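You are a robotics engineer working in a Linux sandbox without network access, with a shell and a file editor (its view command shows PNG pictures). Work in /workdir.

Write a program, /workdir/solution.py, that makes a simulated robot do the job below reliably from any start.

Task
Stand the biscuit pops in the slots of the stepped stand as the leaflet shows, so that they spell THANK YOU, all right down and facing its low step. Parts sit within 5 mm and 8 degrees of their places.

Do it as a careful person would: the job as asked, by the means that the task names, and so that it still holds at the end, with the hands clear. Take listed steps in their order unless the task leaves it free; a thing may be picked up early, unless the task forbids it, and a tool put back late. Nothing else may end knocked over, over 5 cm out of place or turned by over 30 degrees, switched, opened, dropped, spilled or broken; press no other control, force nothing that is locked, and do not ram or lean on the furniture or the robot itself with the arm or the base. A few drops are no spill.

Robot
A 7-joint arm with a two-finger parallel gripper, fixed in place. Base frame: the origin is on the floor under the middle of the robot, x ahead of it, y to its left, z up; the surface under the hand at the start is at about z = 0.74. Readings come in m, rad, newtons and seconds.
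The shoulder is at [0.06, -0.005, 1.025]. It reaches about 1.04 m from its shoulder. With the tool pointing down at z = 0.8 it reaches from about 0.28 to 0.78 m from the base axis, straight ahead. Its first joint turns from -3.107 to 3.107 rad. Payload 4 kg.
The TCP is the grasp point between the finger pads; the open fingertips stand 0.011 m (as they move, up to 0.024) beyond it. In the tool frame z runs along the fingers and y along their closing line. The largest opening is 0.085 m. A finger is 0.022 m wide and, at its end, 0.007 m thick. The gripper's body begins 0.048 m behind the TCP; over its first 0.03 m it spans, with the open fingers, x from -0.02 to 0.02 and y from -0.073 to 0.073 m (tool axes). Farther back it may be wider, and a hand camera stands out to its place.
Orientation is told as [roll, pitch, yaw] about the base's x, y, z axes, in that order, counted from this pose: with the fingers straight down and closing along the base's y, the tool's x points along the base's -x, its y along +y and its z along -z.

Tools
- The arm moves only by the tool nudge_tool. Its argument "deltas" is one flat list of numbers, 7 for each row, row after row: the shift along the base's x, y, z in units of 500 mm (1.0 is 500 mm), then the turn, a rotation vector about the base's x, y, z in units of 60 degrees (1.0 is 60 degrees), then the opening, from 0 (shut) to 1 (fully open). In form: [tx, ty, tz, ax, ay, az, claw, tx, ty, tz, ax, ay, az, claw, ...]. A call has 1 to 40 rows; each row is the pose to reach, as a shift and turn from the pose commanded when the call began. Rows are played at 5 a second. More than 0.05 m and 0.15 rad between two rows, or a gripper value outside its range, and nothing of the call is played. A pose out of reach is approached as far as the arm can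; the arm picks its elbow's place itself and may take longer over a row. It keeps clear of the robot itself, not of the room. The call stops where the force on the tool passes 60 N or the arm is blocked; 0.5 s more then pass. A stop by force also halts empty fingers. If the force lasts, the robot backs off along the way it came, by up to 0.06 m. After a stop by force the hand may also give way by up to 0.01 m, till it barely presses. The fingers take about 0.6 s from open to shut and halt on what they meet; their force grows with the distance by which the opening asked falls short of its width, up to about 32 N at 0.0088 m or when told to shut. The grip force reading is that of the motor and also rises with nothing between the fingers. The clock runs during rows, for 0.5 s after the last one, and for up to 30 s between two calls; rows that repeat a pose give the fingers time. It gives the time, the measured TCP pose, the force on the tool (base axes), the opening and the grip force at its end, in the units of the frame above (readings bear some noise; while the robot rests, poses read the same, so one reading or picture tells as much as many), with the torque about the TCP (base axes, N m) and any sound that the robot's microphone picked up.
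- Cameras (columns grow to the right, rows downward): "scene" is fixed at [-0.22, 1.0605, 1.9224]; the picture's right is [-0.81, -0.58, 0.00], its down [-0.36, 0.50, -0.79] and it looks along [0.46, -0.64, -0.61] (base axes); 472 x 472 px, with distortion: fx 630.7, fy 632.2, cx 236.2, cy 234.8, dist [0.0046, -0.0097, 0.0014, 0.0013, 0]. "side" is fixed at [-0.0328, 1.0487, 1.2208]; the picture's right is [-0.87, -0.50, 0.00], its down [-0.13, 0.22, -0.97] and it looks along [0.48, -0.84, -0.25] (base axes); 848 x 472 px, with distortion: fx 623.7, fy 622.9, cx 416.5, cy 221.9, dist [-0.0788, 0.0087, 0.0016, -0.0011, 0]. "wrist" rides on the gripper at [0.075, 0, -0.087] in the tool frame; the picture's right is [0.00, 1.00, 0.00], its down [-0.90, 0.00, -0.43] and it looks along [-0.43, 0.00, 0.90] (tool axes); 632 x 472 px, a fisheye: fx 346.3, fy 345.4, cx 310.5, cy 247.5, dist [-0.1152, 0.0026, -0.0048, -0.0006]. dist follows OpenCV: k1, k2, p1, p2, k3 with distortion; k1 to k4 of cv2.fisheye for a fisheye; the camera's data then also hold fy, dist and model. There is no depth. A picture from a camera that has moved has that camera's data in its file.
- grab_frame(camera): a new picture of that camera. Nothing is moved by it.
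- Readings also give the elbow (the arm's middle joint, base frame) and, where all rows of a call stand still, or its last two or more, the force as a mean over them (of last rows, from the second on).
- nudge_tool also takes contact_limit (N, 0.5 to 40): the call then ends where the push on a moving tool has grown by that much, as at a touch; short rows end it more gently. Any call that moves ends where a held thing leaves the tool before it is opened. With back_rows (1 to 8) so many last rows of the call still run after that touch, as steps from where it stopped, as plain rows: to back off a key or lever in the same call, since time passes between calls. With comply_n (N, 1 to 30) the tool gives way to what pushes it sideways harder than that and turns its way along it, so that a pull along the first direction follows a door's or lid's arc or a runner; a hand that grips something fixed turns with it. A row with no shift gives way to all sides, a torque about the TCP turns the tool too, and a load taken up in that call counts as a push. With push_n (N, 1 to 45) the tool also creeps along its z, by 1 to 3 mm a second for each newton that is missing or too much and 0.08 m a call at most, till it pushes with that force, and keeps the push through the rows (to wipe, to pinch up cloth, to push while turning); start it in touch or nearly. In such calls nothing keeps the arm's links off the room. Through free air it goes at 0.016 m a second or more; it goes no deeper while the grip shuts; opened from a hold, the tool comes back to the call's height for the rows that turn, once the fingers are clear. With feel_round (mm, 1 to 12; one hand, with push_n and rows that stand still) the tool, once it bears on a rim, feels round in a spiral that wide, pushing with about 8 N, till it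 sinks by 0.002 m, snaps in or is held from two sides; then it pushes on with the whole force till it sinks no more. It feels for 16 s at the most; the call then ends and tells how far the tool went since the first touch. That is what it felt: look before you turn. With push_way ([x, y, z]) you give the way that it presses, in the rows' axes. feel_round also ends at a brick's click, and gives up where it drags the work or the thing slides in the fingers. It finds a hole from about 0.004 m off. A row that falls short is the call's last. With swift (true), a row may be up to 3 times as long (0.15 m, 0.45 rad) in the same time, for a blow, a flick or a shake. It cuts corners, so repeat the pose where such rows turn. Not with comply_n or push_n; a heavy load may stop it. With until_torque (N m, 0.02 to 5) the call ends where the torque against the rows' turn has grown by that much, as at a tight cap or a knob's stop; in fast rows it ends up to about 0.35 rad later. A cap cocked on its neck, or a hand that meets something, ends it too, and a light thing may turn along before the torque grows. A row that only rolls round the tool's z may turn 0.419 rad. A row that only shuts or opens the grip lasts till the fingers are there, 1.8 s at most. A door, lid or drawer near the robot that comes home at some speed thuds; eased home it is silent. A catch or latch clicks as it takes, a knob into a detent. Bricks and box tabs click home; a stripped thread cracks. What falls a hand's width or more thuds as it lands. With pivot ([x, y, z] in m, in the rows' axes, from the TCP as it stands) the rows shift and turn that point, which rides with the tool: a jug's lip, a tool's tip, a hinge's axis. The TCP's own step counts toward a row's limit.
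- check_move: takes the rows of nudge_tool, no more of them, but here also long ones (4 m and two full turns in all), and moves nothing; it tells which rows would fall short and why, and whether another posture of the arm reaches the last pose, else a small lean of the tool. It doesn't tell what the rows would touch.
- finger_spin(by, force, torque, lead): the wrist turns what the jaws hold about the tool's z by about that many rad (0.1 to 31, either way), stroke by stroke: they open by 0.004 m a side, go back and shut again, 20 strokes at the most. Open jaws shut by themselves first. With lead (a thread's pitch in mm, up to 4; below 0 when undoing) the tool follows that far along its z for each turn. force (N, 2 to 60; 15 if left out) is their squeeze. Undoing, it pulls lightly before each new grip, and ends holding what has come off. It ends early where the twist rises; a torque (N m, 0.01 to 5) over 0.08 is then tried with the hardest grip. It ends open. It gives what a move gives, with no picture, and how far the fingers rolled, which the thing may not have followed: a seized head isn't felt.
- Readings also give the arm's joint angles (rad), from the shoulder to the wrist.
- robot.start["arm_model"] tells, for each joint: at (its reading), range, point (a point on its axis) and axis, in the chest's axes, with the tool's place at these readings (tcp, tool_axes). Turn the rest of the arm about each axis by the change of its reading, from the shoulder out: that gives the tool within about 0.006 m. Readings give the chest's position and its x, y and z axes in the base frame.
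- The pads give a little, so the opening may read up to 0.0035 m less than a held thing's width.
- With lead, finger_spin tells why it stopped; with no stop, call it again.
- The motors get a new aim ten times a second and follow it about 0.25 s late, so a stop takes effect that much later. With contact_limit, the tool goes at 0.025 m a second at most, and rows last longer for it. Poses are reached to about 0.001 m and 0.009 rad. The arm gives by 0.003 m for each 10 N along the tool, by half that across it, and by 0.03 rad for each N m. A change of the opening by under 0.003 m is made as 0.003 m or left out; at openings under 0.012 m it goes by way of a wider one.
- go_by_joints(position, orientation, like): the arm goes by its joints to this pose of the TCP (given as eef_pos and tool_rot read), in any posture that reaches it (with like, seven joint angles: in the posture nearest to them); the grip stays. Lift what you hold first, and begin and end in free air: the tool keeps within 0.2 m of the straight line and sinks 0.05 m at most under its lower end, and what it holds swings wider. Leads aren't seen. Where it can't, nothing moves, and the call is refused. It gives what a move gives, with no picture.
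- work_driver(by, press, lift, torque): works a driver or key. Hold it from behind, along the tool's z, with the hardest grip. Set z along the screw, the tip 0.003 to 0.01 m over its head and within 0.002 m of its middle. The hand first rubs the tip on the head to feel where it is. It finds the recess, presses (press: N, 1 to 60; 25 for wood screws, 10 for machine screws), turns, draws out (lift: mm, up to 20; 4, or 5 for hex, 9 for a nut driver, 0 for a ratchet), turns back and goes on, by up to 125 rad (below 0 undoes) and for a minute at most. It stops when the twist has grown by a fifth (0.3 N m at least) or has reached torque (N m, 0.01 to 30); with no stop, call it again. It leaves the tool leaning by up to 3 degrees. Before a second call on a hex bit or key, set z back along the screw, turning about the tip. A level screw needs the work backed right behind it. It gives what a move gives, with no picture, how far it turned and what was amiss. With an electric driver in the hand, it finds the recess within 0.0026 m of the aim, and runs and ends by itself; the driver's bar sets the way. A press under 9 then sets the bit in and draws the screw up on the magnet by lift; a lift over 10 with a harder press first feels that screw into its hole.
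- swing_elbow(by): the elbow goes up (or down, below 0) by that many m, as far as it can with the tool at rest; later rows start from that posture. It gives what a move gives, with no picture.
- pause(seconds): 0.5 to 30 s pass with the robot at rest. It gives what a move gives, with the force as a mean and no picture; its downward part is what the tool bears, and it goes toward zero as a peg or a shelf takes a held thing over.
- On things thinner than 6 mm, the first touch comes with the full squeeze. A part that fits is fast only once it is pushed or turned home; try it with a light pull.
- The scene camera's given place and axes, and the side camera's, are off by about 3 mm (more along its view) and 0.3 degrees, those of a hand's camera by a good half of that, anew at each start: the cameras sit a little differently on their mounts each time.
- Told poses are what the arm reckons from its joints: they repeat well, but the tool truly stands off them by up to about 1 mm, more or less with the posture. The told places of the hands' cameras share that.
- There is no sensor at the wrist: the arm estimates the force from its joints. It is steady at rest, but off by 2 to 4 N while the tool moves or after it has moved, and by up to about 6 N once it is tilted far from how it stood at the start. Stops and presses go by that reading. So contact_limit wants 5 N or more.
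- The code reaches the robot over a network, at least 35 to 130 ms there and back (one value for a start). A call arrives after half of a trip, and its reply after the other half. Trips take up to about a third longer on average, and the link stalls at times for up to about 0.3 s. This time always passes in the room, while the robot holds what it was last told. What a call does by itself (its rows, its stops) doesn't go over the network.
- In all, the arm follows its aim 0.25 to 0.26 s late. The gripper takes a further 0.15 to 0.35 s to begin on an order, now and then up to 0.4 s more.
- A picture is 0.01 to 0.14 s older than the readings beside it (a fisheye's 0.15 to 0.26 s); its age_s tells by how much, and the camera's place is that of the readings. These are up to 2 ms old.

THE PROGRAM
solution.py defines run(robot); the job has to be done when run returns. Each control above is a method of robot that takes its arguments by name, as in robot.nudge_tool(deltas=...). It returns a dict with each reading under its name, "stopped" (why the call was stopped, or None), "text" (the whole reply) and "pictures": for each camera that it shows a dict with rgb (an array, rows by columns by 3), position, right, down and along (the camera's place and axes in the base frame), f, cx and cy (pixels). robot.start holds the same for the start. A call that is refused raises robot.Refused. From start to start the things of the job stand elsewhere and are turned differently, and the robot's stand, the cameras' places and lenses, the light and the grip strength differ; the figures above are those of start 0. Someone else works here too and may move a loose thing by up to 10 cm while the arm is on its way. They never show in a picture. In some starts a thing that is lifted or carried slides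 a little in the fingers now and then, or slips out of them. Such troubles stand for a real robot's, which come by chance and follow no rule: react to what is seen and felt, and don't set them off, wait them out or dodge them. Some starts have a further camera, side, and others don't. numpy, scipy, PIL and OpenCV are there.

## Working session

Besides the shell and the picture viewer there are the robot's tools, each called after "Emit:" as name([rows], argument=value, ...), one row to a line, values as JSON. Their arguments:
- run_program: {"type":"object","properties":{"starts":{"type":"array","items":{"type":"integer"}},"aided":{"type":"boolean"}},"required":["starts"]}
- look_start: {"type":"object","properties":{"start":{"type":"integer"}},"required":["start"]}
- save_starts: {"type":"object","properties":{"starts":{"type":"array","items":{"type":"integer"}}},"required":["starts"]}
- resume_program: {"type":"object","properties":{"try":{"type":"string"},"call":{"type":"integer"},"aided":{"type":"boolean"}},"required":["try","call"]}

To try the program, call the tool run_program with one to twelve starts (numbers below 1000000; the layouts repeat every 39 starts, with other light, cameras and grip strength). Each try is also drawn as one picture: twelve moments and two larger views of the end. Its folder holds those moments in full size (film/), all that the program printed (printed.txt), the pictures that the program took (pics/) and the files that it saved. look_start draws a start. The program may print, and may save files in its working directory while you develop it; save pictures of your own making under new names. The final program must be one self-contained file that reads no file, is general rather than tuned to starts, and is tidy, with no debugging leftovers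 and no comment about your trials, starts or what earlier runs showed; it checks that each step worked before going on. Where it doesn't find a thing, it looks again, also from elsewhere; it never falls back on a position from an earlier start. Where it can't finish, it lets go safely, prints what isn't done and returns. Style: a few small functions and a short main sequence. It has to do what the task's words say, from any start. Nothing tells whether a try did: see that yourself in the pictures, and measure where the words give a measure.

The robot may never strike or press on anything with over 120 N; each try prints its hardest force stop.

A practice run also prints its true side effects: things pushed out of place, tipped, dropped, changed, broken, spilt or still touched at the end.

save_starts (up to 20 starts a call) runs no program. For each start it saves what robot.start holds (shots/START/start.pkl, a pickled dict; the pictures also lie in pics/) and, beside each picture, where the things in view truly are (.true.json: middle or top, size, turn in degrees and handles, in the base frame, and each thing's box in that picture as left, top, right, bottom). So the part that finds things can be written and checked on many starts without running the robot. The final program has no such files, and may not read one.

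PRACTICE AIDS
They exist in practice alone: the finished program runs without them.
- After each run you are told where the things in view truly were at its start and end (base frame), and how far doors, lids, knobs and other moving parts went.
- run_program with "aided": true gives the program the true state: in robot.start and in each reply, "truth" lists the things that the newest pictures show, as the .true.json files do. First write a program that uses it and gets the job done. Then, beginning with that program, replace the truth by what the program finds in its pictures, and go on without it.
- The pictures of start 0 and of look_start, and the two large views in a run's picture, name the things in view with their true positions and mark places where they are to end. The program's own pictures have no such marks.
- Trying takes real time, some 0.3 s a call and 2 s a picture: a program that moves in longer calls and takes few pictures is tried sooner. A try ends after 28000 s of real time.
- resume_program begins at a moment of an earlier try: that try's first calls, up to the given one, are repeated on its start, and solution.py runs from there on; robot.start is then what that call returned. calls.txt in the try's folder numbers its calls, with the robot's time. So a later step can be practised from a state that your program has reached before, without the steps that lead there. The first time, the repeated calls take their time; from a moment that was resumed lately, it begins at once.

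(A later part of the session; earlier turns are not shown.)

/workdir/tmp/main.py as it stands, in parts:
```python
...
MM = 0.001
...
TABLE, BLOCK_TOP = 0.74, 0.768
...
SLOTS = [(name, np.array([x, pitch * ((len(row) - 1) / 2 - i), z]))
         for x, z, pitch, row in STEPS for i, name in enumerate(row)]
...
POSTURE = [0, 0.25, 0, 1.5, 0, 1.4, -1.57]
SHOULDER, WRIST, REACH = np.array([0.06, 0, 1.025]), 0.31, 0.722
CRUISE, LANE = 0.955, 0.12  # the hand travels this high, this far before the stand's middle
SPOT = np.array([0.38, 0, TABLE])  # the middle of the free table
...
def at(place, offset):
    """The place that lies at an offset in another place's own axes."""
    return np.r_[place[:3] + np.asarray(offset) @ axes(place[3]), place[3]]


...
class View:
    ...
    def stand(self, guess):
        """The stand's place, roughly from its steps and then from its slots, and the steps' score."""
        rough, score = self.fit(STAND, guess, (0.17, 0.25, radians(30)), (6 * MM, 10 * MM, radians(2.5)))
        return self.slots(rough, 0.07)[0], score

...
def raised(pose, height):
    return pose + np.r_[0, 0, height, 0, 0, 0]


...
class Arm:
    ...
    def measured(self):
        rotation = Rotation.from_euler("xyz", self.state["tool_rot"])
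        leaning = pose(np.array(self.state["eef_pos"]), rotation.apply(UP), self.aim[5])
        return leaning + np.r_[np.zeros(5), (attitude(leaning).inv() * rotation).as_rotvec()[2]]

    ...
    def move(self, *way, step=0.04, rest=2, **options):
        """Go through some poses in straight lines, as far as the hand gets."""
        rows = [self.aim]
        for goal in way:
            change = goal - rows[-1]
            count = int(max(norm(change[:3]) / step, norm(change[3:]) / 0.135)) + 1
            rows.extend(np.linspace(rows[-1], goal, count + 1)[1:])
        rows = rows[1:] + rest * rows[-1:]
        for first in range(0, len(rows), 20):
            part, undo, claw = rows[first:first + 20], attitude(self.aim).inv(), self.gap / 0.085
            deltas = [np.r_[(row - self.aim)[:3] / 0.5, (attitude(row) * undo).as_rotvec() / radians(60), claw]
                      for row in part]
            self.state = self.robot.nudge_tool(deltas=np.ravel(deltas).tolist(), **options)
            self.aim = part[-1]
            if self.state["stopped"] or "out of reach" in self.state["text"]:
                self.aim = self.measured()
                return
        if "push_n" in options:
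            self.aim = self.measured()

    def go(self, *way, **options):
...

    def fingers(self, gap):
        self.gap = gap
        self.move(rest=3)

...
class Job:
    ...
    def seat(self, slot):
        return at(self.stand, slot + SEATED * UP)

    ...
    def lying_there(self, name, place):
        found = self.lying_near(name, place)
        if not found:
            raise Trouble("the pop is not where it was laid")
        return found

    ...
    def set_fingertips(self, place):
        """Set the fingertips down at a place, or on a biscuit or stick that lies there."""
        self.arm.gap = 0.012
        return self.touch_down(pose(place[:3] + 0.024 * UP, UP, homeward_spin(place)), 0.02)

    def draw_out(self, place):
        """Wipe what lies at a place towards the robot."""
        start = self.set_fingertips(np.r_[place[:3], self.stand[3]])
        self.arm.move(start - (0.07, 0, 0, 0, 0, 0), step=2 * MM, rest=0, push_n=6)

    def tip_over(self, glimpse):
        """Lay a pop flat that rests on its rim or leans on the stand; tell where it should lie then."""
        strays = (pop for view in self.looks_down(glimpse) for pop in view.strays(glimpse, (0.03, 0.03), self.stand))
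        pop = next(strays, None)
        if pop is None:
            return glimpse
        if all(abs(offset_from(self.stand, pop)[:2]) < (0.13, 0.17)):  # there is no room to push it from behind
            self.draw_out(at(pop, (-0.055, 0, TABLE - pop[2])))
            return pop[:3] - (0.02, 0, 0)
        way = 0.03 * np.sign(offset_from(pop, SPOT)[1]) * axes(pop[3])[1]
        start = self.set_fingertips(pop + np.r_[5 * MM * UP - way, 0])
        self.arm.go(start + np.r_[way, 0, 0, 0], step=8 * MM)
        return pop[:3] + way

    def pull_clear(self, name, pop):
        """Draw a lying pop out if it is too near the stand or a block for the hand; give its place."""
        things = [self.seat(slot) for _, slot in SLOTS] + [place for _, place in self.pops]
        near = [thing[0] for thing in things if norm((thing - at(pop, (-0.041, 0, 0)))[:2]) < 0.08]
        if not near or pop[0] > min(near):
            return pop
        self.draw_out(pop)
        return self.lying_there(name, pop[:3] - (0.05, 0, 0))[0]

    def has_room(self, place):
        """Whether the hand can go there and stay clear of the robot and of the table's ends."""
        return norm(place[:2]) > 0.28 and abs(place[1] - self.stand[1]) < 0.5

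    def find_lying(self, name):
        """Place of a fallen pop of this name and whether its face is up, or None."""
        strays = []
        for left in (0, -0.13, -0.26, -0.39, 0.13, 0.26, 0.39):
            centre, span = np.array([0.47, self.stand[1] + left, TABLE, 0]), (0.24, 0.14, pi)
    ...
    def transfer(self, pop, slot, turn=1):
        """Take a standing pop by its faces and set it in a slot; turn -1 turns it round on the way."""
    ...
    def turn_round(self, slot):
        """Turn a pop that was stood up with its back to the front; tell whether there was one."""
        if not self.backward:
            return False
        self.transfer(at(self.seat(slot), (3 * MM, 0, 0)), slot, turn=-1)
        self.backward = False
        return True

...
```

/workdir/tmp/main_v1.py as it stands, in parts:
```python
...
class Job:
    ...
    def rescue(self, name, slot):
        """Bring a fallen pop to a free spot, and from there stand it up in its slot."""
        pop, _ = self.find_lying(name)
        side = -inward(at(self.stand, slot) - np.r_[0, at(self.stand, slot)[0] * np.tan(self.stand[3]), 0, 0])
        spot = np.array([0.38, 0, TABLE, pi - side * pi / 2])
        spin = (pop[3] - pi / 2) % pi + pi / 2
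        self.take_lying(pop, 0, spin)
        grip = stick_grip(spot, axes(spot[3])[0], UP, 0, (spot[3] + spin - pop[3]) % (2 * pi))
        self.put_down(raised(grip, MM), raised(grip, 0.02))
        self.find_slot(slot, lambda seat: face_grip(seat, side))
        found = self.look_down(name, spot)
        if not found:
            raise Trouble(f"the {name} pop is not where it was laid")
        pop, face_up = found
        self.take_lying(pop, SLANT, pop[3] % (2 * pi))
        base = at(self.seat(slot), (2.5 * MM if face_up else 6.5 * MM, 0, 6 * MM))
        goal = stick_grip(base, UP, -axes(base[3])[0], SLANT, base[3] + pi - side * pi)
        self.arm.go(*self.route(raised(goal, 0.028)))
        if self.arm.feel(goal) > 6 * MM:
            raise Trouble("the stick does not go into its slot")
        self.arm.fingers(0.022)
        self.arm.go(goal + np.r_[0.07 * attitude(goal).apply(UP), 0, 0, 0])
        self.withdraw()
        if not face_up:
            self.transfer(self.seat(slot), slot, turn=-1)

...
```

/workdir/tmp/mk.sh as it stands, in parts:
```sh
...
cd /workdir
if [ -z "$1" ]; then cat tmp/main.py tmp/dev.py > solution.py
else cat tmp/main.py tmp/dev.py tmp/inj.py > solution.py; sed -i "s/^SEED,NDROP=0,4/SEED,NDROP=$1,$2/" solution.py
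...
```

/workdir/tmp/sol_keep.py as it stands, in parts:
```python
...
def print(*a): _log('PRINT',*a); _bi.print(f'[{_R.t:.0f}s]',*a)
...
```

```bash
cd /workdir && for s in 42 44; do grep -n -B9 -A3 "out of reach" runs/044_start$s/out.txt | cut -c1-260; echo ------; done
```

```text
155-  #104 t255.2 move 20 p [0.5451, -0.1895, 0.7815] F [2.0, -0.5, -1.8] T [0.14, 0.25, 0.25] o 0.0125 0.1 j [-0.24, 0.81, 0.23, 1.58, -0.24, 0.78, -2.71]  
156-FEEL touch_down -0.5
157-  #105 t257.9 move 13 p [0.5452, -0.1896, 0.7725] F [2.1, -0.9, 0.1] T [0.29, 0.3, 0.21] o 0.0125 0.1 j [-0.24, 0.82, 0.23, 1.58, -0.25, 0.76, -2.7] stopped in row 10: the force on the tool changed by as much as was asked; the commanded pose now lies on th
158-FEEL touch_down 8.5
159-  #106 t262.4 move 20 p [0.5081, -0.1892, 0.7724] F [1.4, -1.1, 4.7] T [0.3, -0.12, 0.13] o 0.0125 0.1 j [-0.26, 0.77, 0.23, 1.72, -0.26, 0.68, -2.65]  
160-  #107 t266.2 move 16 p [0.4773, -0.1897, 0.7724] F [4.1, 0.3, 6.2] T [0.19, 0.1, 0.16] o 0.0125 0.1 j [-0.28, 0.73, 0.23, 1.82, -0.27, 0.62, -2.62]  
161-  #108 t270.9 move 20 p [0.4813, -0.2021, 0.9527] F [-0.1, -1.6, -0.7] T [0.28, -0.07, 0.08] o 0.0125 0.2 j [-0.53, 0.46, -0.13, 1.57, 0.08, 1.11, -0.88]  
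162-  #109 t275.5 move 20 p [0.4905, -0.2179, 0.9546] F [0.0, -0.1, -1.5] T [0.19, -0.04, 0.12] o 0.0125 0.0 j [-0.95, 0.62, -0.8, 1.5, 0.46, 1.22, 1.52]  
163-  #110 t277.1 move 5 p [0.4912, -0.2189, 0.9544] F [0.2, 0.2, -1.7] T [0.01, 0.04, 0.14] o 0.0125 0.0 j [-0.96, 0.64, -0.83, 1.49, 0.48, 1.23, 1.64]  
164:PRINT teddy: a pose is out of reach
165-  #111 t278.6 move 3 p [0.4912, -0.2188, 0.9545] F [0.1, 0.2, -1.8] T [0.02, 0.04, 0.14] o 0.0224 0.0 j [-0.96, 0.64, -0.83, 1.49, 0.48, 1.23, 1.64]  
166-  #112 t279.8 move 3 p [0.4915, -0.2186, 0.9895] F [1.0, 0.9, -1.0] T [0.01, 0.06, 0.08] o 0.0224 0.1 j [-0.97, 0.6, -0.85, 1.42, 0.45, 1.32, 1.67]  
167-  #113 t284.5 move 20 p [0.4358, -0.054, 1.0548] F [1.5, 0.4, -0.6] T [0.07, 0.12, -0.03] o 0.0224 0.2 j [-0.49, 0.2, -0.43, 1.62, 0.09, 1.33, -0.74]  
------
695-  #468 t1083.4 move 20 p [0.537, -0.0986, 0.7824] F [1.5, 0.4, -0.1] T [-0.09, 0.15, 0.11] o 0.0121 0.0 j [-0.0, 0.76, 0.32, 1.72, -0.34, 0.72, -2.79]  
696-FEEL touch_down 0.4
697-  #469 t1085.7 move 13 p [0.5378, -0.0988, 0.7778] F [-0.1, 1.8, 2.6] T [-0.28, -0.08, 0.13] o 0.0121 0.1 j [-0.01, 0.77, 0.32, 1.72, -0.35, 0.71, -2.78] stopped in row 8: the force on the tool changed by as much as was asked; the commanded pose now lies o
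698-FEEL touch_down 13.8
699-  #470 t1090.2 move 20 p [0.5002, -0.0985, 0.7671] F [1.9, -0.5, 5.1] T [0.23, -0.21, 0.11] o 0.0121 0.2 j [-0.03, 0.73, 0.3, 1.86, -0.37, 0.59, -2.72]  
700-  #471 t1094.0 move 16 p [0.469, -0.0987, 0.7646] F [3.2, 0.9, 5.9] T [-0.16, -0.1, 0.15] o 0.0121 0.5 j [-0.03, 0.7, 0.3, 1.96, -0.38, 0.53, -2.69]  
701-  #472 t1098.6 move 20 p [0.4917, -0.0895, 0.9543] F [-0.1, 1.2, -1.0] T [-0.33, 0.01, -0.05] o 0.0121 0.1 j [-0.18, 0.4, 0.03, 1.67, -0.01, 1.08, -1.04]  
702-  #473 t1103.2 move 20 p [0.5259, -0.0778, 0.9559] F [-1.2, 2.1, 1.4] T [-0.24, -0.23, 0.18] o 0.0121 0.0 j [-0.57, 0.55, -0.64, 1.53, 0.34, 1.17, 1.31]  
703-  #474 t1104.8 move 5 p [0.5348, -0.0776, 0.9553] F [-0.8, 0.7, 2.0] T [-0.17, -0.27, 0.12] o 0.0121 0.0 j [-0.57, 0.58, -0.66, 1.5, 0.37, 1.19, 1.42]  
704:PRINT U: a pose is out of reach
705-  #475 t1106.4 move 3 p [0.5348, -0.0776, 0.9554] F [-0.8, 0.7, 2.0] T [-0.17, -0.27, 0.13] o 0.022 0.1 j [-0.57, 0.58, -0.66, 1.5, 0.37, 1.19, 1.42]  
706-  #476 t1107.5 move 3 p [0.5347, -0.0774, 0.9907] F [0.6, 1.3, 1.1] T [-0.17, -0.17, 0.15] o 0.022 0.0 j [-0.58, 0.54, -0.68, 1.44, 0.34, 1.28, 1.45]  
707-  #477 t1112.1 move 20 p [0.4443, -0.019, 1.0553] F [-1.8, 1.0, 0.2] T [-0.12, -0.35, 0.02] o 0.022 0.1 j [-0.24, 0.2, -0.23, 1.62, 0.05, 1.33, -0.78]  
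------
```

```bash
cd /workdir && for f in runs/04[0-4]_*/out.txt; do python3 - "$f" <<'E'
import sys,re
L=open(sys.argv[1]).read().split('\n')
# find transfer feels not preceded by a TARGET since last GRIP
last=None;out=[]
for i,l in enumerate(L):
    if l.startswith('TARGET'): last='T'
    if l.startswith('GRIP'):
        if last!='T':
            fe=[]
            for m in L[i:i+25]:
                if m.startswith('FEEL transfer'): fe.append(m.split()[-1])
                if m.startswith('PRINT') or m.startswith('RIMS'): break
            out.append((i,l,fe))
        last=None
if out: print(sys.argv[1],out)
E
done; cat tmp/res.py; cat runs/044_start43/printed.txt
```

```text
runs/044_start38/out.txt [(499, 'GRIP -1 0.0', ['-0.1'])]
runs/044_start40/out.txt [(422, 'GRIP -1 0.0', ['-0.5']), (597, 'GRIP 1 0.0', ['14.0', '-1.6'])]
runs/044_start41/out.txt [(437, 'GRIP -1 0.0', ['11.1', '-1.6']), (782, 'GRIP -1 0.0', ['12.8', '-1.8'])]
runs/044_start42/out.txt [(541, 'GRIP -1 0.0', ['1.1'])]
runs/044_start43/out.txt [(1019, 'GRIP 1 0.0', ['0.1'])]
runs/044_start44/out.txt [(273, 'GRIP 1 0.0', ['-0.1']), (809, 'GRIP -1 0.0', ['12.5', '5.5', '15.8', '18.2']), (891, 'GRIP -1 0.0', ['14.8', '-0.8']), (970, 'GRIP -1 0.0', ['13.5', '-0.9'])]

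def _dev(robot):
    job=Job(robot); job.arm.move(raised(job.arm.aim,0.03)); job.prepare()
    for k in WHICH:
        try: print(job.rescue(*SLOTS[k]),job.is_set(*SLOTS[k]))
        except Trouble as t: print(t)
    job.withdraw()
WHICH=[12]
[94s] flower: INJECTED DROP at [ 0.47 -0.04  0.95]
[190s] found flower ([0.499, 0.087], -110, np.True_) 
[494s] N: INJECTED DROP at [ 0.47 -0.05  0.96]
[592s] found N ([0.299, -0.028], 5, np.True_) 
[604s] N: something is in the fingers' way
[697s] found N ([0.3, -0.028], 5, np.True_) 
[710s] N: something is in the fingers' way
[802s] found N ([0.3, -0.028], 5, np.True_) 
[814s] N: something is in the fingers' way
[907s] found N ([0.3, -0.028], 5, np.True_) 
[922s] N: something is in the fingers' way
[1019s] found N ([0.299, -0.027], 6, np.True_) 
[1033s] N: something is in the fingers' way
[1129s] found N ([0.3, -0.027], 6, np.True_) 
[1142s] N: something is in the fingers' way
[1234s] found N ([0.299, -0.027], 5, np.True_) 
[1246s] N: something is in the fingers' way
[1421s] U: INJECTED DROP at [0.48 0.13 0.95]
[1619s] found U ([0.431, -0.01], 100, np.False_) 
[1834s] Not in place: N
```

```bash
cd /workdir && python3 - <<'E'
s=open('tmp/main.py').read()
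def rep(a,b):
    global s
    assert s.count(a)==1,a
    s=s.replace(a,b)
rep('''        if "push_n" in options:
            self.aim = self.measured()
''','')
rep('''    def fingers(self, gap):
''','''    def wipe(self, goal):
        """Go to a pose while pressing lightly on what is under the fingers, and lift off."""
        self.move(goal, step=2 * MM, rest=0, push_n=6)
        self.move(raised(self.aim, 0.04))
        self.aim = self.measured()

    def fingers(self, gap):
''')
rep('''    def draw_out(self, place):
        """Wipe what lies at a place towards the robot."""
        start = self.set_fingertips(np.r_[place[:3], self.stand[3]])
        self.arm.move(start - (0.07, 0, 0, 0, 0, 0), step=2 * MM, rest=0, push_n=6)
''','''    def slide(self, place, ahead):
        """Wipe what lies at a place so far away from the robot, or towards it if below 0."""
        start = self.set_fingertips(np.r_[place[:3], self.stand[3]])
        self.arm.wipe(start + (ahead, 0, 0, 0, 0, 0))
''')
rep("self.draw_out(at(pop, (-0.055, 0, TABLE - pop[2])))","self.slide(at(pop, (-0.055, 0, TABLE - pop[2])), -0.07)")
rep('''        """Draw a lying pop out if it is too near the stand or a block for the hand; give its place."""
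        things = [self.seat(slot) for _, slot in SLOTS] + [place for _, place in self.pops]
        near = [thing[0] for thing in things if norm((thing - at(pop, (-0.041, 0, 0)))[:2]) < 0.08]
        if not near or pop[0] > min(near):
            return pop
        self.draw_out(pop)
        return self.lying_there(name, pop[:3] - (0.05, 0, 0))[0]
''','''        """Slide a lying pop off if its stick is too near the stand, a block or the robot; give its place."""
        stick = at(pop, (-0.041, 0, 0))
        things = [self.seat(slot) for _, slot in SLOTS] + [place for _, place in self.pops]
        near = [thing[0] for thing in things if norm((thing - stick)[:2]) < 0.08]
        if near and pop[0] < min(near):
            ahead = -0.07
        elif norm(stick[:2]) < NEAREST:
            ahead = 0.07
        else:
            return pop
        self.slide(pop, ahead)
        return self.lying_there(name, pop[:3] + (0.7 * ahead, 0, 0))[0]
''')
rep("return norm(place[:2]) > 0.28 and","return norm(place[:2]) > NEAREST and")
rep('''SHOULDER, WRIST, REACH = np.array([0.06, 0, 1.025]), 0.31, 0.722
''','''SHOULDER, WRIST, REACH, NEAREST = np.array([0.06, 0, 1.025]), 0.31, 0.722, 0.28
''')
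rep("self.transfer(at(self.seat(slot), (3 * MM, 0, 0)), slot, turn=-1)","self.transfer(self.seat(slot), slot, turn=-1)")
open('tmp/main.py','w').write(s)
E
cp tmp/main.py tmp/main_v9.py; cp tmp/main.py solution.py; python3 -c "import solution"; awk 'length>120' solution.py; grep -n "N: something" -B14 runs/044_start43/out.txt | head -30 | cut -c1-250; grep -n "INJECTED" -A3 runs/044_start43/out.txt | cut -c1-200
```

```text
373-  #256 t589.0 move 20 p [0.4029, -0.0185, 0.9738] F [1.0, -1.1, -0.3] T [0.27, 0.34, 0.07] o 0.0215 0.1 j [-0.66, 0.24, -0.73, 1.91, 0.18, 1.06, 0.64]  
374-  #257 t591.7 move 10 p [0.3804, -0.0569, 0.9586] F [0.9, -0.5, 0.9] T [-0.01, 0.25, 0.05] o 0.0215 0.0 j [-0.9, 0.24, -0.86, 1.98, 0.22, 1.01, 1.51]  
375-  #258 PIC 56 look_from looks_down
376-LYING 0.79 [ 0.2994 -0.0276  0.74    0.0916]
377-LYING 0.65 [ 0.3073 -0.0229  0.768   0.1047]
378-LYING 0.32 [ 0.319  -0.0244  0.74    0.1047]
379-LYING 0.29 [ 0.3408 -0.0215  0.768   0.0589]
380-FOUND N [array([ 0.2994, -0.0276,  0.74  ,  0.0916]), np.True_] [('letter n', [0.274, -0.03, 0.746], -84.0, 90)]
381-PRINT found N ([0.299, -0.028], 5, np.True_) 
382-  #259 t597.1 move 20 p [0.3124, -0.0438, 0.9571] F [-0.4, -1.0, 0.0] T [0.35, -0.06, 0.0] o 0.0215 0.0 j [-0.71, 0.01, -0.52, 2.17, 0.0, 0.96, -0.63]  
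383-  #260 t601.8 move 20 p [0.2478, -0.032, 0.8744] F [0.0, -0.8, 0.6] T [0.15, 0.03, 0.1] o 0.0215 0.0 j [-0.78, 0.07, -0.62, 2.5, 0.07, 0.6, -2.96]  
384-  #261 t602.8 move 2 p [0.2479, -0.0322, 0.8746] F [0.1, -0.8, 0.8] T [0.15, 0.04, 0.1] o 0.0215 0.0 j [-0.78, 0.07, -0.63, 2.5, 0.07, 0.59, -2.96]  
385-  #262 t604.4 move 20 p [0.2495, -0.0327, 0.8562] F [0.1, -1.7, 0.7] T [0.24, 0.15, 0.15] o 0.0215 0.0 j [-0.72, 0.15, -0.6, 2.53, 0.17, 0.5, -3.08]  
386-FEEL touch_down 80.2
387:PRINT N: something is in the fingers' way
--
428-  #292 t694.4 move 20 p [0.4027, -0.0184, 0.9734] F [0.7, -1.0, -1.2] T [0.22, 0.18, 0.11] o 0.0215 0.1 j [-0.61, 0.22, -0.67, 1.91, 0.16, 1.06, 0.67]  
429-  #293 t697.0 move 10 p [0.3803, -0.0577, 0.9583] F [0.0, -0.3, -1.6] T [0.22, 0.12, 0.16] o 0.0215 0.0 j [-0.88, 0.24, -0.83, 1.98, 0.2, 1.01, 1.53]  
430-  #294 PIC 67 look_from looks_down
431-LYING 0.79 [ 0.2996 -0.0276  0.74    0.0916]
432-LYING 0.64 [ 0.3073 -0.0231  0.768   0.1047]
433-LYING 0.32 [ 0.3019 -0.0245  0.74    0.1374]
434-LYING 0.29 [ 0.308  -0.0228  0.768   0.1047]
435-FOUND N [array([ 0.2996, -0.0276,  0.74  ,  0.0916]), np.True_] [('letter n', [0.274, -0.03, 0.746], -84.0, 90)]
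436-PRINT found N ([0.3, -0.028], 5, np.True_) 
437-  #295 t702.3 move 20 p [0.3125, -0.0449, 0.9565] F [0.9, 0.0, 0.3] T [0.18, 0.09, 0.05] o 0.0215 0.0 j [-0.69, 0.01, -0.51, 2.17, 0.0, 0.96, -0.63]  
438-  #296 t706.9 move 20 p [0.2482, -0.0324, 0.874] F [0.3, -1.3, 0.2] T [0.3, 0.19, 0.16] o 0.0215 0.1 j [-0.78, 0.07, -0.63, 2.5, 0.08, 0.59, -2.97]  
439-  #297 t707.9 move 2 p [0.2484, -0.0324, 0.8742] F [0.2, -1.2, 0.2] T [0.29, 0.18, 0.16] o 0.0215 0.0 j [-0.78, 0.07, -0.63, 2.5, 0.08, 0.59, -2.97]  
440-  #298 t709.6 move 20 p [0.2487, -0.0326, 0.8554] F [-1.1, -1.5, 0.7] T [0.33, -0.13, 0.1] o 0.0215 0.0 j [-0.71, 0.15, -0.58, 2.53, 0.17, 0.5, -3.07]  
441-FEEL touch_down 79.4
65:PRINT flower: INJECTED DROP at [ 0.47 -0.04  0.95]
66-  #46 t95.4 move 3 p [0.4688, -0.0351, 0.9547] F [-0.2, -0.4, 0.4] T [0.12, -0.05, -0.02] o 0.022 0.0 j [-0.81, 0.58, -1.1, 1.74, 0.55, 1.18, 1.06]  
67-  #47 t96.6 move 3 p [0.4682, -0.0351, 0.9899] F [-0.7, -1.2, -1.3] T [0.28, -0.11, -0.04] o 0.022 0.0 j [-0.83, 0.53, -1.13, 1.67, 0.5, 1.27, 1.1]  
68-  #48 t101.3 move 20 p [0.4306, -0.007, 1.0609] F [1.0, 0.3, -1.0] T [0.0, 0.12, -0.12] o 0.022 0.1 j [-0.52, 0.2, -0.6, 1.62, 0.12, 1.35, -1.0]  
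--
331:PRINT N: INJECTED DROP at [ 0.47 -0.05  0.96]
332-  #226 t496.0 move 3 p [0.4663, -0.0514, 0.9555] F [-0.5, -1.2, -0.5] T [0.16, 0.01, 0.04] o 0.0215 0.0 j [-0.87, 0.6, -1.16, 1.74, 0.59, 1.21, 1.05]  
333-  #227 t497.2 move 3 p [0.4667, -0.0519, 0.9906] F [-0.2, -1.5, -1.6] T [0.27, -0.02, -0.03] o 0.0215 0.1 j [-0.89, 0.56, -1.19, 1.67, 0.54, 1.29, 1.1]  
334-  #228 t502.0 move 20 p [0.4303, -0.0115, 1.0604] F [0.3, -0.9, -0.3] T [0.23, 0.17, -0.08] o 0.0215 0.0 j [-0.58, 0.22, -0.68, 1.62, 0.14, 1.36, -1.02]  
--
859:PRINT U: INJECTED DROP at [0.48 0.13 0.95]
860-  #572 t1422.5 move 3 p [0.4842, 0.1346, 0.9543] F [2.0, -0.3, 0.2] T [0.02, 0.27, 0.02] o 0.022 0.0 j [0.11, 0.43, -0.28, 1.64, 0.13, 1.09, -2.06]  
861-  #573 t1423.8 move 3 p [0.4845, 0.1351, 0.9898] F [1.1, -1.3, -0.8] T [0.28, 0.18, -0.03] o 0.022 0.1 j [0.11, 0.39, -0.28, 1.57, 0.11, 1.19, -2.05]  
862-  #574 t1426.6 move 11 p [0.4199, 0.0009, 1.0803] F [-0.3, -1.7, -0.2] T [0.21, -0.08, 0.01] o 0.022 0.1 j [-0.17, 0.13, -0.2, 1.61, 0.02, 1.4, -1.6]  
```

```bash
cd /workdir && sed -i 's/elif norm(stick\[:2\]) < NEAREST:/elif norm(stick[:2]) < NEAREST + 0.02:/' tmp/main.py && cp tmp/main.py solution.py && grep -n NEAREST solution.py; grep -n "INJECTED\|found" runs/044_start42/out.txt runs/044_start44/out.txt -A3 | grep "#\|INJ" | cut -c1-150 | head -40
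```

```text
31:SHOULDER, WRIST, REACH, NEAREST = np.array([0.06, 0, 1.025]), 0.31, 0.722, 0.28
567:        elif norm(stick[:2]) < NEAREST + 0.02:
576:        return norm(place[:2]) > NEAREST and abs(place[1] - self.stand[1]) < 0.5
runs/044_start42/out.txt:96:PRINT teddy: INJECTED DROP at [ 0.55 -0.13  0.96]
runs/044_start42/out.txt-97-  #67 t147.4 move 3 p [0.5479, -0.1255, 0.955] F [0.2, -0.5, -0.2] T [0.22, 0.01, 0.14] o 0.0224 0.1 j [-0.3, 0.54, -0.07,
runs/044_start42/out.txt-98-  #68 t148.6 move 3 p [0.5473, -0.125, 0.9909] F [1.0, -1.4, 0.4] T [0.29, 0.12, 0.0] o 0.0224 0.2 j [-0.29, 0.5, -0.06, 1
runs/044_start42/out.txt-99-  #69 t151.6 move 12 p [0.4193, 0.0003, 1.0803] F [0.9, 0.2, -0.5] T [0.08, 0.09, 0.09] o 0.0224 0.0 j [-0.13, 0.12, -0.15
runs/044_start42/out.txt-152-  #101 t244.8 move 20 p [0.4974, -0.2038, 0.9563] F [1.3, -0.8, 1.2] T [0.08, -0.02, 0.04] o 0.0125 0.1 j [-0.64, 0.51, -
runs/044_start42/out.txt-153-  #102 t249.4 move 20 p [0.5451, -0.1901, 0.8795] F [0.9, 0.6, -1.0] T [0.01, 0.11, 0.17] o 0.0125 0.1 j [-0.23, 0.66, 0.
runs/044_start42/out.txt-154-  #103 t250.6 move 3 p [0.5451, -0.1899, 0.88] F [0.5, 0.6, -1.6] T [0.06, 0.06, 0.16] o 0.0125 0.1 j [-0.22, 0.66, 0.25,
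runs/044_start42/out.txt-221-  #146 t379.5 move 10 p [0.4907, -0.1389, 0.8743] F [1.7, -1.1, -1.2] T [0.27, 0.18, 0.21] o 0.0224 0.0 j [-0.72, 0.62, -
runs/044_start42/out.txt-222-  #147 t384.1 move 20 p [0.491, -0.1383, 0.7766] F [1.7, -1.1, 0.0] T [0.21, 0.13, 0.25] o 0.0224 0.0 j [-0.64, 0.78, -0.
runs/044_start42/out.txt-288-  #189 t494.4 move 10 p [0.4898, -0.1348, 0.8741] F [1.6, 0.8, 0.8] T [-0.01, 0.11, 0.21] o 0.0224 0.0 j [-0.77, 0.65, -0
runs/044_start42/out.txt-289-  #190 t499.0 move 20 p [0.49, -0.1344, 0.7759] F [0.7, 0.4, -0.6] T [0.1, -0.01, 0.27] o 0.0224 0.1 j [-0.7, 0.81, -0.6,
runs/044_start42/out.txt:436:PRINT N: INJECTED DROP at [ 0.53 -0.26  0.96]
runs/044_start42/out.txt-437-  #290 t689.8 move 3 p [0.5281, -0.2579, 0.9556] F [-0.5, 0.4, 0.3] T [0.04, -0.13, 0.17] o 0.0218 0.1 j [-0.91, 0.74, -0
runs/044_start42/out.txt-438-  #291 t691.0 move 3 p [0.5279, -0.2579, 0.9907] F [0.8, 0.0, -0.7] T [0.13, 0.15, 0.18] o 0.0218 0.0 j [-0.91, 0.71, -0.
runs/044_start42/out.txt-439-  #292 t695.5 move 20 p [0.4428, -0.0558, 1.0602] F [1.6, -0.7, -1.3] T [0.16, 0.04, 0.13] o 0.0218 0.1 j [-0.45, 0.22, -
runs/044_start42/out.txt-491-  #325 t793.2 move 9 p [0.4396, -0.308, 0.8744] F [1.0, 0.1, -1.3] T [0.05, 0.07, 0.25] o 0.0218 0.1 j [-1.08, 0.71, -0.6
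runs/044_start42/out.txt-492-  #326 t797.7 move 20 p [0.44, -0.3076, 0.7759] F [1.6, -1.0, 0.0] T [0.1, 0.04, 0.3] o 0.0218 0.0 j [-1.02, 0.85, -0.55,
runs/044_start44/out.txt:155:PRINT T: INJECTED DROP at [0.57 0.16 0.96]
runs/044_start44/out.txt-156-  #106 t214.8 move 3 p [0.5652, 0.1642, 0.9552] F [-1.2, -1.6, 0.8] T [0.16, -0.33, 0.12] o 0.022 0.1 j [0.12, 0.62, -0.3
runs/044_start44/out.txt-157-  #107 t216.0 move 3 p [0.5648, 0.1646, 0.9906] F [-0.9, -0.7, -0.1] T [0.04, -0.25, 0.19] o 0.022 0.0 j [0.13, 0.6, -0.3
runs/044_start44/out.txt-158-  #108 t219.0 move 12 p [0.4199, 0.0005, 1.0796] F [-0.4, 0.0, 0.5] T [-0.02, -0.22, 0.15] o 0.022 0.0 j [-0.27, 0.14, -0
runs/044_start44/out.txt-222-  #147 t344.8 move 9 p [0.4763, 0.2464, 0.8741] F [-0.2, 0.8, 0.5] T [-0.15, -0.2, 0.05] o 0.022 0.1 j [0.42, 0.6, -0.17,
runs/044_start44/out.txt-223-  #148 t349.4 move 20 p [0.4768, 0.2462, 0.7761] F [0.1, -0.3, -0.8] T [0.02, -0.15, 0.11] o 0.022 0.0 j [0.44, 0.76, -0.
runs/044_start44/out.txt:367:PRINT N: INJECTED DROP at [0.54 0.   0.95]
runs/044_start44/out.txt-368-  #250 t549.6 move 3 p [0.5417, 0.004, 0.9548] F [-1.3, -0.4, -0.9] T [-0.17, -0.34, 0.0] o 0.0223 0.0 j [-0.38, 0.57, -0
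runs/044_start44/out.txt-369-  #251 t550.8 move 3 p [0.5423, 0.0037, 0.9901] F [0.4, 1.0, 0.7] T [-0.09, -0.08, 0.04] o 0.0223 0.0 j [-0.38, 0.54, -0.
runs/044_start44/out.txt-370-  #252 t555.4 move 20 p [0.4474, 0.0012, 1.0605] F [-2.2, 0.9, -0.6] T [-0.25, -0.39, 0.15] o 0.0223 0.1 j [-0.14, 0.2, -
runs/044_start44/out.txt-435-  #292 t685.5 move 20 p [0.3842, 0.2315, 0.9563] F [-1.2, 0.2, -0.9] T [-0.07, -0.34, -0.03] o 0.0223 0.1 j [0.13, 0.39, 
runs/044_start44/out.txt-436-  #293 t689.5 move 17 p [0.3696, 0.234, 0.8737] F [0.0, 0.1, 0.4] T [-0.1, -0.16, -0.01] o 0.0223 0.0 j [-0.01, 0.62, -0.
runs/044_start44/out.txt-437-  #294 t694.1 move 20 p [0.3695, 0.2341, 0.7763] F [-0.4, 1.7, -0.2] T [-0.12, -0.11, 0.14] o 0.0223 0.0 j [0.14, 0.78, -
runs/044_start44/out.txt:620:PRINT U: INJECTED DROP at [0.55 0.08 0.96]
runs/044_start44/out.txt-621-  #417 t922.8 move 3 p [0.5536, 0.0806, 0.9556] F [-1.1, 0.8, 0.6] T [-0.19, -0.19, 0.16] o 0.022 0.0 j [0.11, 0.53, -0.0
runs/044_start44/out.txt-622-  #418 t924.0 move 3 p [0.5535, 0.0807, 0.9903] F [0.2, 1.8, -0.3] T [-0.23, -0.06, -0.02] o 0.022 0.1 j [0.11, 0.5, -0.0
runs/044_start44/out.txt-623-  #419 t926.8 move 11 p [0.4193, 0.0, 1.0796] F [-0.8, 1.5, -0.6] T [-0.28, -0.2, 0.03] o 0.022 0.1 j [-0.04, 0.12, -0.04
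runs/044_start44/out.txt-755-  #508 t1203.6 move 20 p [0.52, -0.0746, 0.9556] F [-0.4, 1.4, 0.4] T [-0.23, -0.14, 0.06] o 0.022 0.0 j [-0.31, 0.47, -0
runs/044_start44/out.txt-756-  #509 t1206.8 move 13 p [0.5168, -0.0816, 0.8739] F [-1.2, 2.0, 1.9] T [-0.44, -0.37, 0.2] o 0.022 0.2 j [-0.16, 0.55, 0
runs/044_start44/out.txt-757-  #510 t1211.4 move 20 p [0.5162, -0.0817, 0.776] F [-1.1, 0.5, 0.2] T [-0.2, -0.32, 0.13] o 0.022 0.2 j [-0.16, 0.72, 0.
runs/044_start44/out.txt-893-  #604 t1461.3 move 19 p [0.6145, -0.0062, 0.8844] F [-0.9, 2.0, 0.3] T [-0.32, -0.13, 0.18] o 0.022 0.0 j [-0.05, 0.72, 
runs/044_start44/out.txt-894-  #605 t1463.3 move 8 p [0.6165, -0.006, 0.8648] F [0.8, 0.5, 1.9] T [-0.11, -0.11, 0.24] o 0.022 0.1 j [-0.04, 0.75, -0.
runs/044_start44/out.txt-972-  #654 t1615.8 move 19 p [0.6144, -0.0068, 0.8845] F [-0.8, 0.6, 0.0] T [-0.12, -0.27, 0.11] o 0.0217 0.0 j [-0.05, 0.72,
```

Emit:
run_program(starts=[1006])

```text
start 1006: the program ran to its end; ended at 1176 s after 550 calls; force stops 0; side effects: none; picture: runs/045_start1006/film.png
truly, at the start (base frame, m): stepped stand middle [0.579, -0.048, 0.795], turned -95.0 degrees; teddy biscuit pop middle [0.641, 0.27, 0.794], turned -96.0 degrees; flower biscuit pop middle [0.652, -0.417, 0.793], turned -90.0 degrees; teddy biscuit pop middle [0.576, -0.33, 0.794], turned -90.0 degrees; letter t biscuit pop middle [0.561, 0.249, 0.794], turned -96.0 degrees; letter h biscuit pop middle [0.628, 0.155, 0.794], turned -96.0 degrees; letter a biscuit pop middle [0.651, -0.301, 0.794], turned -90.0 degrees; letter n biscuit pop middle [0.575, -0.388, 0.794], turned -90.0 degrees; letter k biscuit pop middle [0.646, 0.328, 0.794], turned -96.0 degrees; heart biscuit pop middle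 [0.568, 0.306, 0.793], turned -96.0 degrees; letter y biscuit pop middle [0.575, -0.272, 0.794], turned -90.0 degrees; letter o biscuit pop middle [0.634, 0.212, 0.794], turned -96.0 degrees; letter u biscuit pop middle [0.556, 0.191, 0.794], turned -96.0 degrees; heart biscuit pop middle [0.652, -0.359, 0.793], turned -90.0 degrees; drying block middle [0.603, 0.245, 0.754], turned -96.0 degrees
truly, at the end (base frame, m): stepped stand middle [0.579, -0.048, 0.795], turned -95.0 degrees; teddy biscuit pop middle [0.622, -0.133, 0.876], turned -95.0 degrees; flower biscuit pop middle [0.626, -0.052, 0.875], turned -95.0 degrees; teddy biscuit pop middle [0.633, 0.027, 0.876], turned -95.0 degrees; letter t biscuit pop middle [0.589, 0.06, 0.836], turned -95.0 degrees; letter h biscuit pop middle [0.581, 0.006, 0.836], turned -95.0 degrees; letter a biscuit pop middle [0.576, -0.048, 0.836], turned -95.0 degrees; letter n biscuit pop middle [0.571, -0.102, 0.836], turned -95.0 degrees; letter k biscuit pop middle [0.569, -0.156, 0.836], turned -95.0 degrees; heart biscuit pop middle [0.517, -0.151, 0.795], turned -95.0 degrees; letter y biscuit pop middle [0.531, 0.011, 0.796], turned -95.0 degrees; letter o biscuit pop middle [0.526, -0.044, 0.796], turned -95.0 degrees; letter u biscuit pop middle [0.521, -0.097, 0.796], turned -95.0 degrees; heart biscuit pop middle [0.537, 0.063, 0.795], turned -95.0 degrees; drying block middle [0.603, 0.245, 0.754], turned -96.0 degrees
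teddy: stopped in row 3: the held thing left the tool; the commanded pose is now the measured one
K: stopped in row 20: the held thing left the tool; the commanded pose is now the measured one
K: stopped in row 8: the held thing left the tool; the commanded pose is now the measured one
All pops stand in their slots.
```

```bash
cd /workdir && cmp tmp/main.py solution.py; ls runs | tail -3; cat runs/045_start1006/printed.txt; head -5 runs/045_start1006/calls.txt | cut -c1-200; grep -n "left the tool" runs/045_start1006/calls.txt | cut -c1-250
```

```text
044_start43
044_start44
045_start1006
teddy: stopped in row 3: the held thing left the tool; the commanded pose is now the measured one
K: stopped in row 20: the held thing left the tool; the commanded pose is now the measured one
K: stopped in row 8: the held thing left the tool; the commanded pose is now the measured one
All pops stand in their slots.
1 12.3 s go_by_joints
2 13.8 s nudge_tool
3 13.9 s grab_frame
4 17.5 s nudge_tool
5 17.6 s grab_frame
```

View /workdir/runs/045_start1006/film.png

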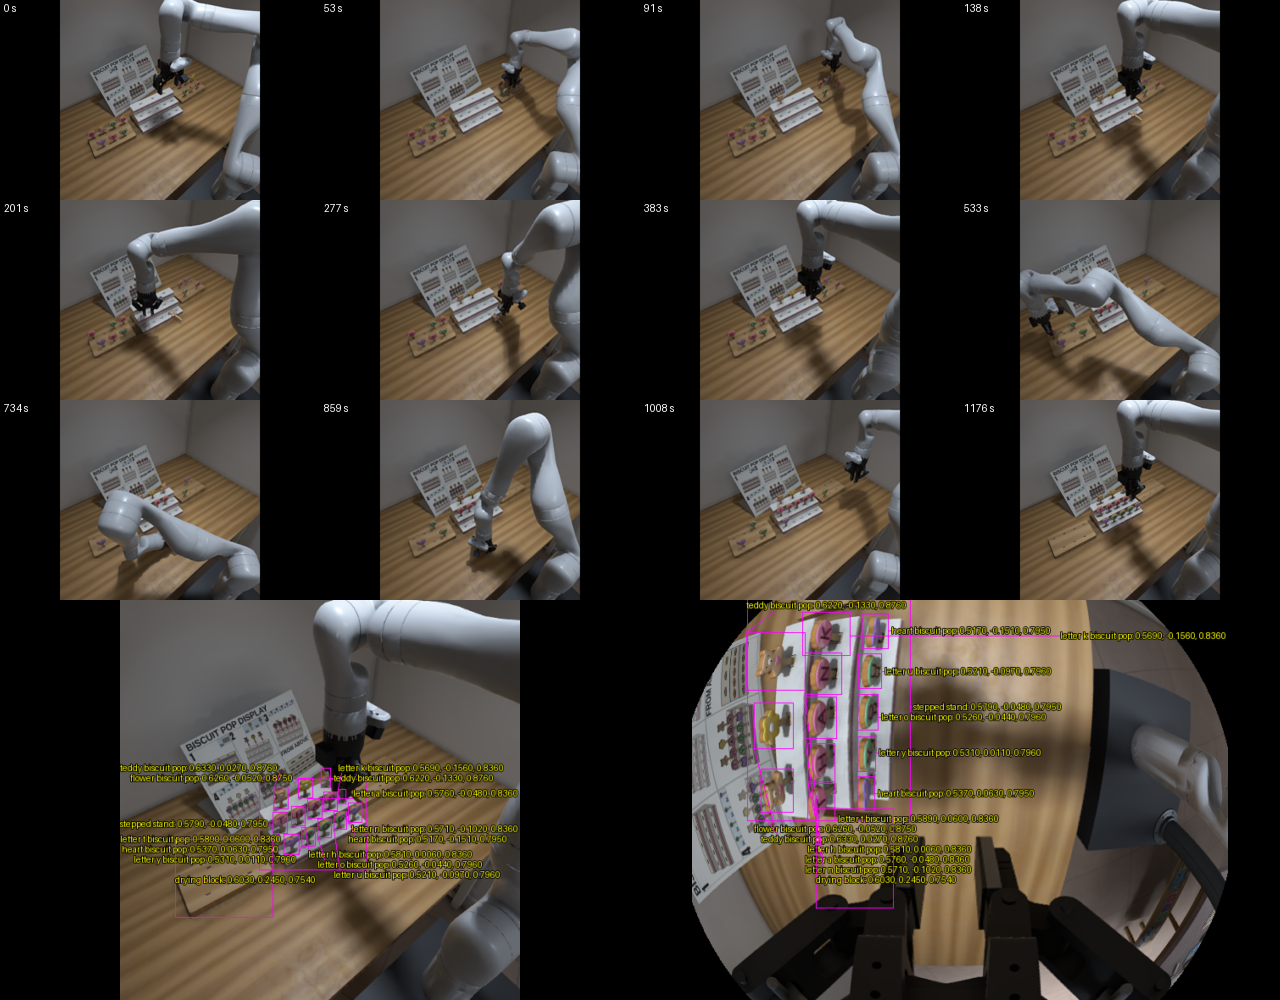

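```bash
cd /workdir && cat tmp/main.py tmp/dev.py tmp/res.py > solution.py && sed -i 's/^WHICH=.*/WHICH=[6]/' solution.py && tail -8 solution.py
```

```text
def _dev(robot):
    job=Job(robot); job.arm.move(raised(job.arm.aim,0.03)); job.prepare()
    for k in WHICH:
        try: print(job.rescue(*SLOTS[k]),job.is_set(*SLOTS[k]))
        except Trouble as t: print(t)
    job.withdraw()
WHICH=[6]
```

Emit:
resume_program(try="044_start43", call=229)

```text
start 43: the program ran to its end; ended at 619 s after 39 calls; force stops 0; side effects: none; picture: runs/046_start43/film.png
truly, at the start (base frame, m): stepped stand middle [0.601, 0.098, 0.795], turned -95.0 degrees; teddy biscuit pop middle [0.631, 0.42, 0.794], turned -89.0 degrees; flower biscuit pop middle [0.652, -0.267, 0.793], turned -90.0 degrees; teddy biscuit pop middle [0.575, -0.18, 0.794], turned -90.0 degrees; letter t biscuit pop middle [0.554, 0.389, 0.794], turned -89.0 degrees; letter h biscuit pop middle [0.632, 0.304, 0.794], turned -89.0 degrees; letter a biscuit pop middle [0.651, -0.151, 0.794], turned -90.0 degrees; letter n biscuit pop middle [0.575, -0.238, 0.794], turned -90.0 degrees; letter k biscuit pop middle [0.629, 0.478, 0.794], turned -89.0 degrees; heart biscuit pop middle [0.555, 0.447, 0.793], turned -89.0 degrees; letter y biscuit pop middle [0.575, -0.122, 0.794], turned -90.0 degrees; letter o biscuit pop middle [0.631, 0.362, 0.794], turned -89.0 degrees; letter u biscuit pop middle [0.555, 0.331, 0.794], turned -89.0 degrees; heart biscuit pop middle [0.651, -0.209, 0.793], turned -90.0 degrees; waiting block middle [0.616, -0.195, 0.754], turned -90.0 degrees
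truly, at the end (base frame, m): stepped stand middle [0.601, 0.098, 0.795], turned -95.0 degrees; teddy biscuit pop middle [0.64, 0.014, 0.876], turned -95.0 degrees; flower biscuit pop middle [0.648, 0.094, 0.875], turned -95.0 degrees; teddy biscuit pop middle [0.655, 0.174, 0.876], turned -95.0 degrees; letter t biscuit pop middle [0.607, 0.206, 0.836], turned -95.0 degrees; letter h biscuit pop middle [0.602, 0.153, 0.836], turned -95.0 degrees; letter a biscuit pop middle [0.597, 0.099, 0.836], turned -95.0 degrees; letter n biscuit pop middle [0.298, -0.032, 0.746], turned -82.0 degrees; letter k biscuit pop middle [0.629, 0.478, 0.794], turned -89.0 degrees; heart biscuit pop middle [0.554, 0.447, 0.793], turned -89.0 degrees; letter y biscuit pop middle [0.575, -0.122, 0.794], turned -90.0 degrees; letter o biscuit pop middle [0.631, 0.362, 0.794], turned -89.0 degrees; letter u biscuit pop middle [0.555, 0.331, 0.794], turned -89.0 degrees; heart biscuit pop middle [0.651, -0.209, 0.793], turned -90.0 degrees; waiting block middle [0.616, -0.195, 0.754], turned -90.0 degrees
[611s] something is in the fingers' way
```

```bash
cd /workdir && tail -24 runs/046_start43/out.txt | cut -c1-330
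```

```text
  #22 t569.4 go 3 p [0.2996, -0.0283, 0.8797] F [-0.6, 0.0, 0.2] T [0.1, -0.01, 0.08] o 0.0115 0.1 j [1.02, 0.78, 1.84, 2.4, -0.83, 1.16, -1.9]  
  #23 t574.3 feel 20 p [0.2999, -0.0278, 0.7816] F [0.6, -1.3, -1.0] T [0.01, 0.16, 0.01] o 0.0115 0.1 j [0.54, 0.61, 0.92, 2.53, -1.17, 0.52, -1.84]  
FEEL touch_down -0.4
  #24 t576.3 feel 13 p [0.2999, -0.0277, 0.7754] F [-0.4, -1.4, 0.7] T [0.21, 0.0, 0.07] o 0.0115 0.1 j [0.35, 0.55, 0.64, 2.52, -1.11, 0.36, -1.94] stopped in row 7: the force on the tool changed by as much as was asked; the commanded pose now lies on the row's line, as far along as the tool got 
FEEL touch_down 11.4
  #25 t580.9 wipe 20 p [0.3383, -0.0276, 0.775] F [-1.1, -0.6, 4.5] T [0.17, 0.26, -0.05] o 0.0115 0.1 j [0.43, 0.6, 0.72, 2.41, -1.0, 0.45, -2.09]  
  #26 t584.6 wipe 15 p [0.3689, -0.0275, 0.7663] F [-0.6, -0.8, -0.5] T [0.05, -0.13, 0.04] o 0.0115 0.0 j [0.43, 0.66, 0.72, 2.32, -0.99, 0.5, -2.14]  THUD
  #27 t586.0 wipe 4 p [0.3687, -0.0278, 0.8068] F [-0.1, -0.9, -2.7] T [0.15, 0.1, -0.03] o 0.0115 0.1 j [0.55, 0.57, 0.88, 2.3, -0.8, 0.61, -2.3]  
  #28 t590.6 go 20 p [0.3746, -0.0406, 0.9557] F [0.2, -0.5, -1.6] T [0.05, 0.12, 0.08] o 0.0115 0.0 j [0.57, 0.16, 0.82, 2.05, -0.14, 0.99, -0.79]  
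  #29 t595.2 go 20 p [0.3803, -0.0577, 0.9571] F [-1.5, -0.6, -1.2] T [0.03, -0.05, 0.06] o 0.0115 0.1 j [0.22, 0.15, 0.46, 2.02, -0.08, 0.99, 1.84]  
  #30 t596.7 go 4 p [0.3803, -0.0578, 0.9571] F [-1.1, -1.0, -2.0] T [0.08, 0.0, 0.06] o 0.0115 0.0 j [0.22, 0.15, 0.46, 2.02, -0.08, 0.99, 1.84]  
  #31 PIC 7 look_from looks_down
LYING 0.77 [ 0.3244 -0.0278  0.74    0.144 ]
LYING 0.27 [ 0.3558 -0.0232  0.74    0.1309]
  #32 t601.9 go 20 p [0.3236, -0.0459, 0.9561] F [2.0, -0.4, 1.4] T [0.29, 0.34, -0.04] o 0.0215 0.0 j [0.38, 0.01, 0.57, 2.17, -0.01, 0.96, -0.65]  
  #33 t606.5 go 20 p [0.2727, -0.0352, 0.8736] F [-0.7, -0.1, -0.3] T [0.09, -0.03, 0.16] o 0.0215 0.1 j [0.28, 0.09, 0.49, 2.47, -0.08, 0.6, -2.72]  
  #34 t607.4 go 1 p [0.2729, -0.0351, 0.8737] F [-0.7, -0.1, -0.3] T [0.1, -0.04, 0.17] o 0.0215 0.0 j [0.28, 0.09, 0.49, 2.47, -0.08, 0.6, -2.72]  
  #35 t610.7 feel 20 p [0.2752, -0.0357, 0.8153] F [1.4, 0.0, 1.3] T [0.14, 0.29, 0.19] o 0.0215 0.1 j [-0.35, 0.32, -0.22, 2.53, 0.23, 0.3, -3.07]  
FEEL touch_down 39.3
PRINT something is in the fingers' way
  #36 t611.9 fingers 3 p [0.2754, -0.0358, 0.8154] F [1.4, 0.0, 1.3] T [0.14, 0.3, 0.19] o 0.0215 0.1 j [-0.35, 0.32, -0.22, 2.53, 0.23, 0.3, -3.07]  
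  #37 t613.1 withdraw 3 p [0.2754, -0.0356, 0.851] F [-0.8, 0.2, -0.7] T [0.05, -0.08, 0.03] o 0.0215 0.0 j [-0.39, 0.19, -0.24, 2.48, 0.09, 0.49, -2.92]  
  #38 t617.4 withdraw 18 p [0.4199, -0.0001, 1.0801] F [-0.5, -1.0, 0.6] T [0.13, -0.06, -0.06] o 0.0215 0.1 j [-0.28, 0.13, -0.32, 1.61, 0.05, 1.4, -1.63]  
  #39 t618.8 joints [0.4198, -0.0001, 1.0801] None
```

```bash
cd /workdir && python3 - <<'E'
s=open('tmp/main.py').read()
a=s.index('    def pull_clear'); b=s.index('    def has_room')
s=s[:a]+'''    def pull_clear(self, name, pop):
        """Slide a lying pop off while its stick is too near the stand, a block or the robot; give its place."""
        things = [self.seat(slot) for _, slot in SLOTS] + [place for _, place in self.pops]
        for _ in range(3):
            stick = at(pop, (-0.041, 0, 0))
            near = [thing[0] for thing in things if norm((thing - stick)[:2]) < 0.08]
            if near and pop[0] < min(near):
                ahead = -0.07
            elif norm(stick[:2]) < NEAREST + 0.02:
                ahead = 0.07
            else:
                break
            self.slide(pop, ahead)
            pop, _ = self.lying_there(name, pop[:3] + (ahead / 2, 0, 0))
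        return pop

'''+s[b:]
open('tmp/main.py','w').write(s)
E
cat tmp/main.py tmp/dev.py tmp/res.py > solution.py && sed -i 's/^WHICH=.*/WHICH=[6]/' solution.py; grep -n "LYING\|wipe\|FOUND" runs/044_start44/out.txt | sed -n 1,5p >/dev/null; for f in runs/04[0-4]_*/out.txt; do grep -H -c "push_n" $f >/dev/null; done; echo ok
```

```text
ok
```

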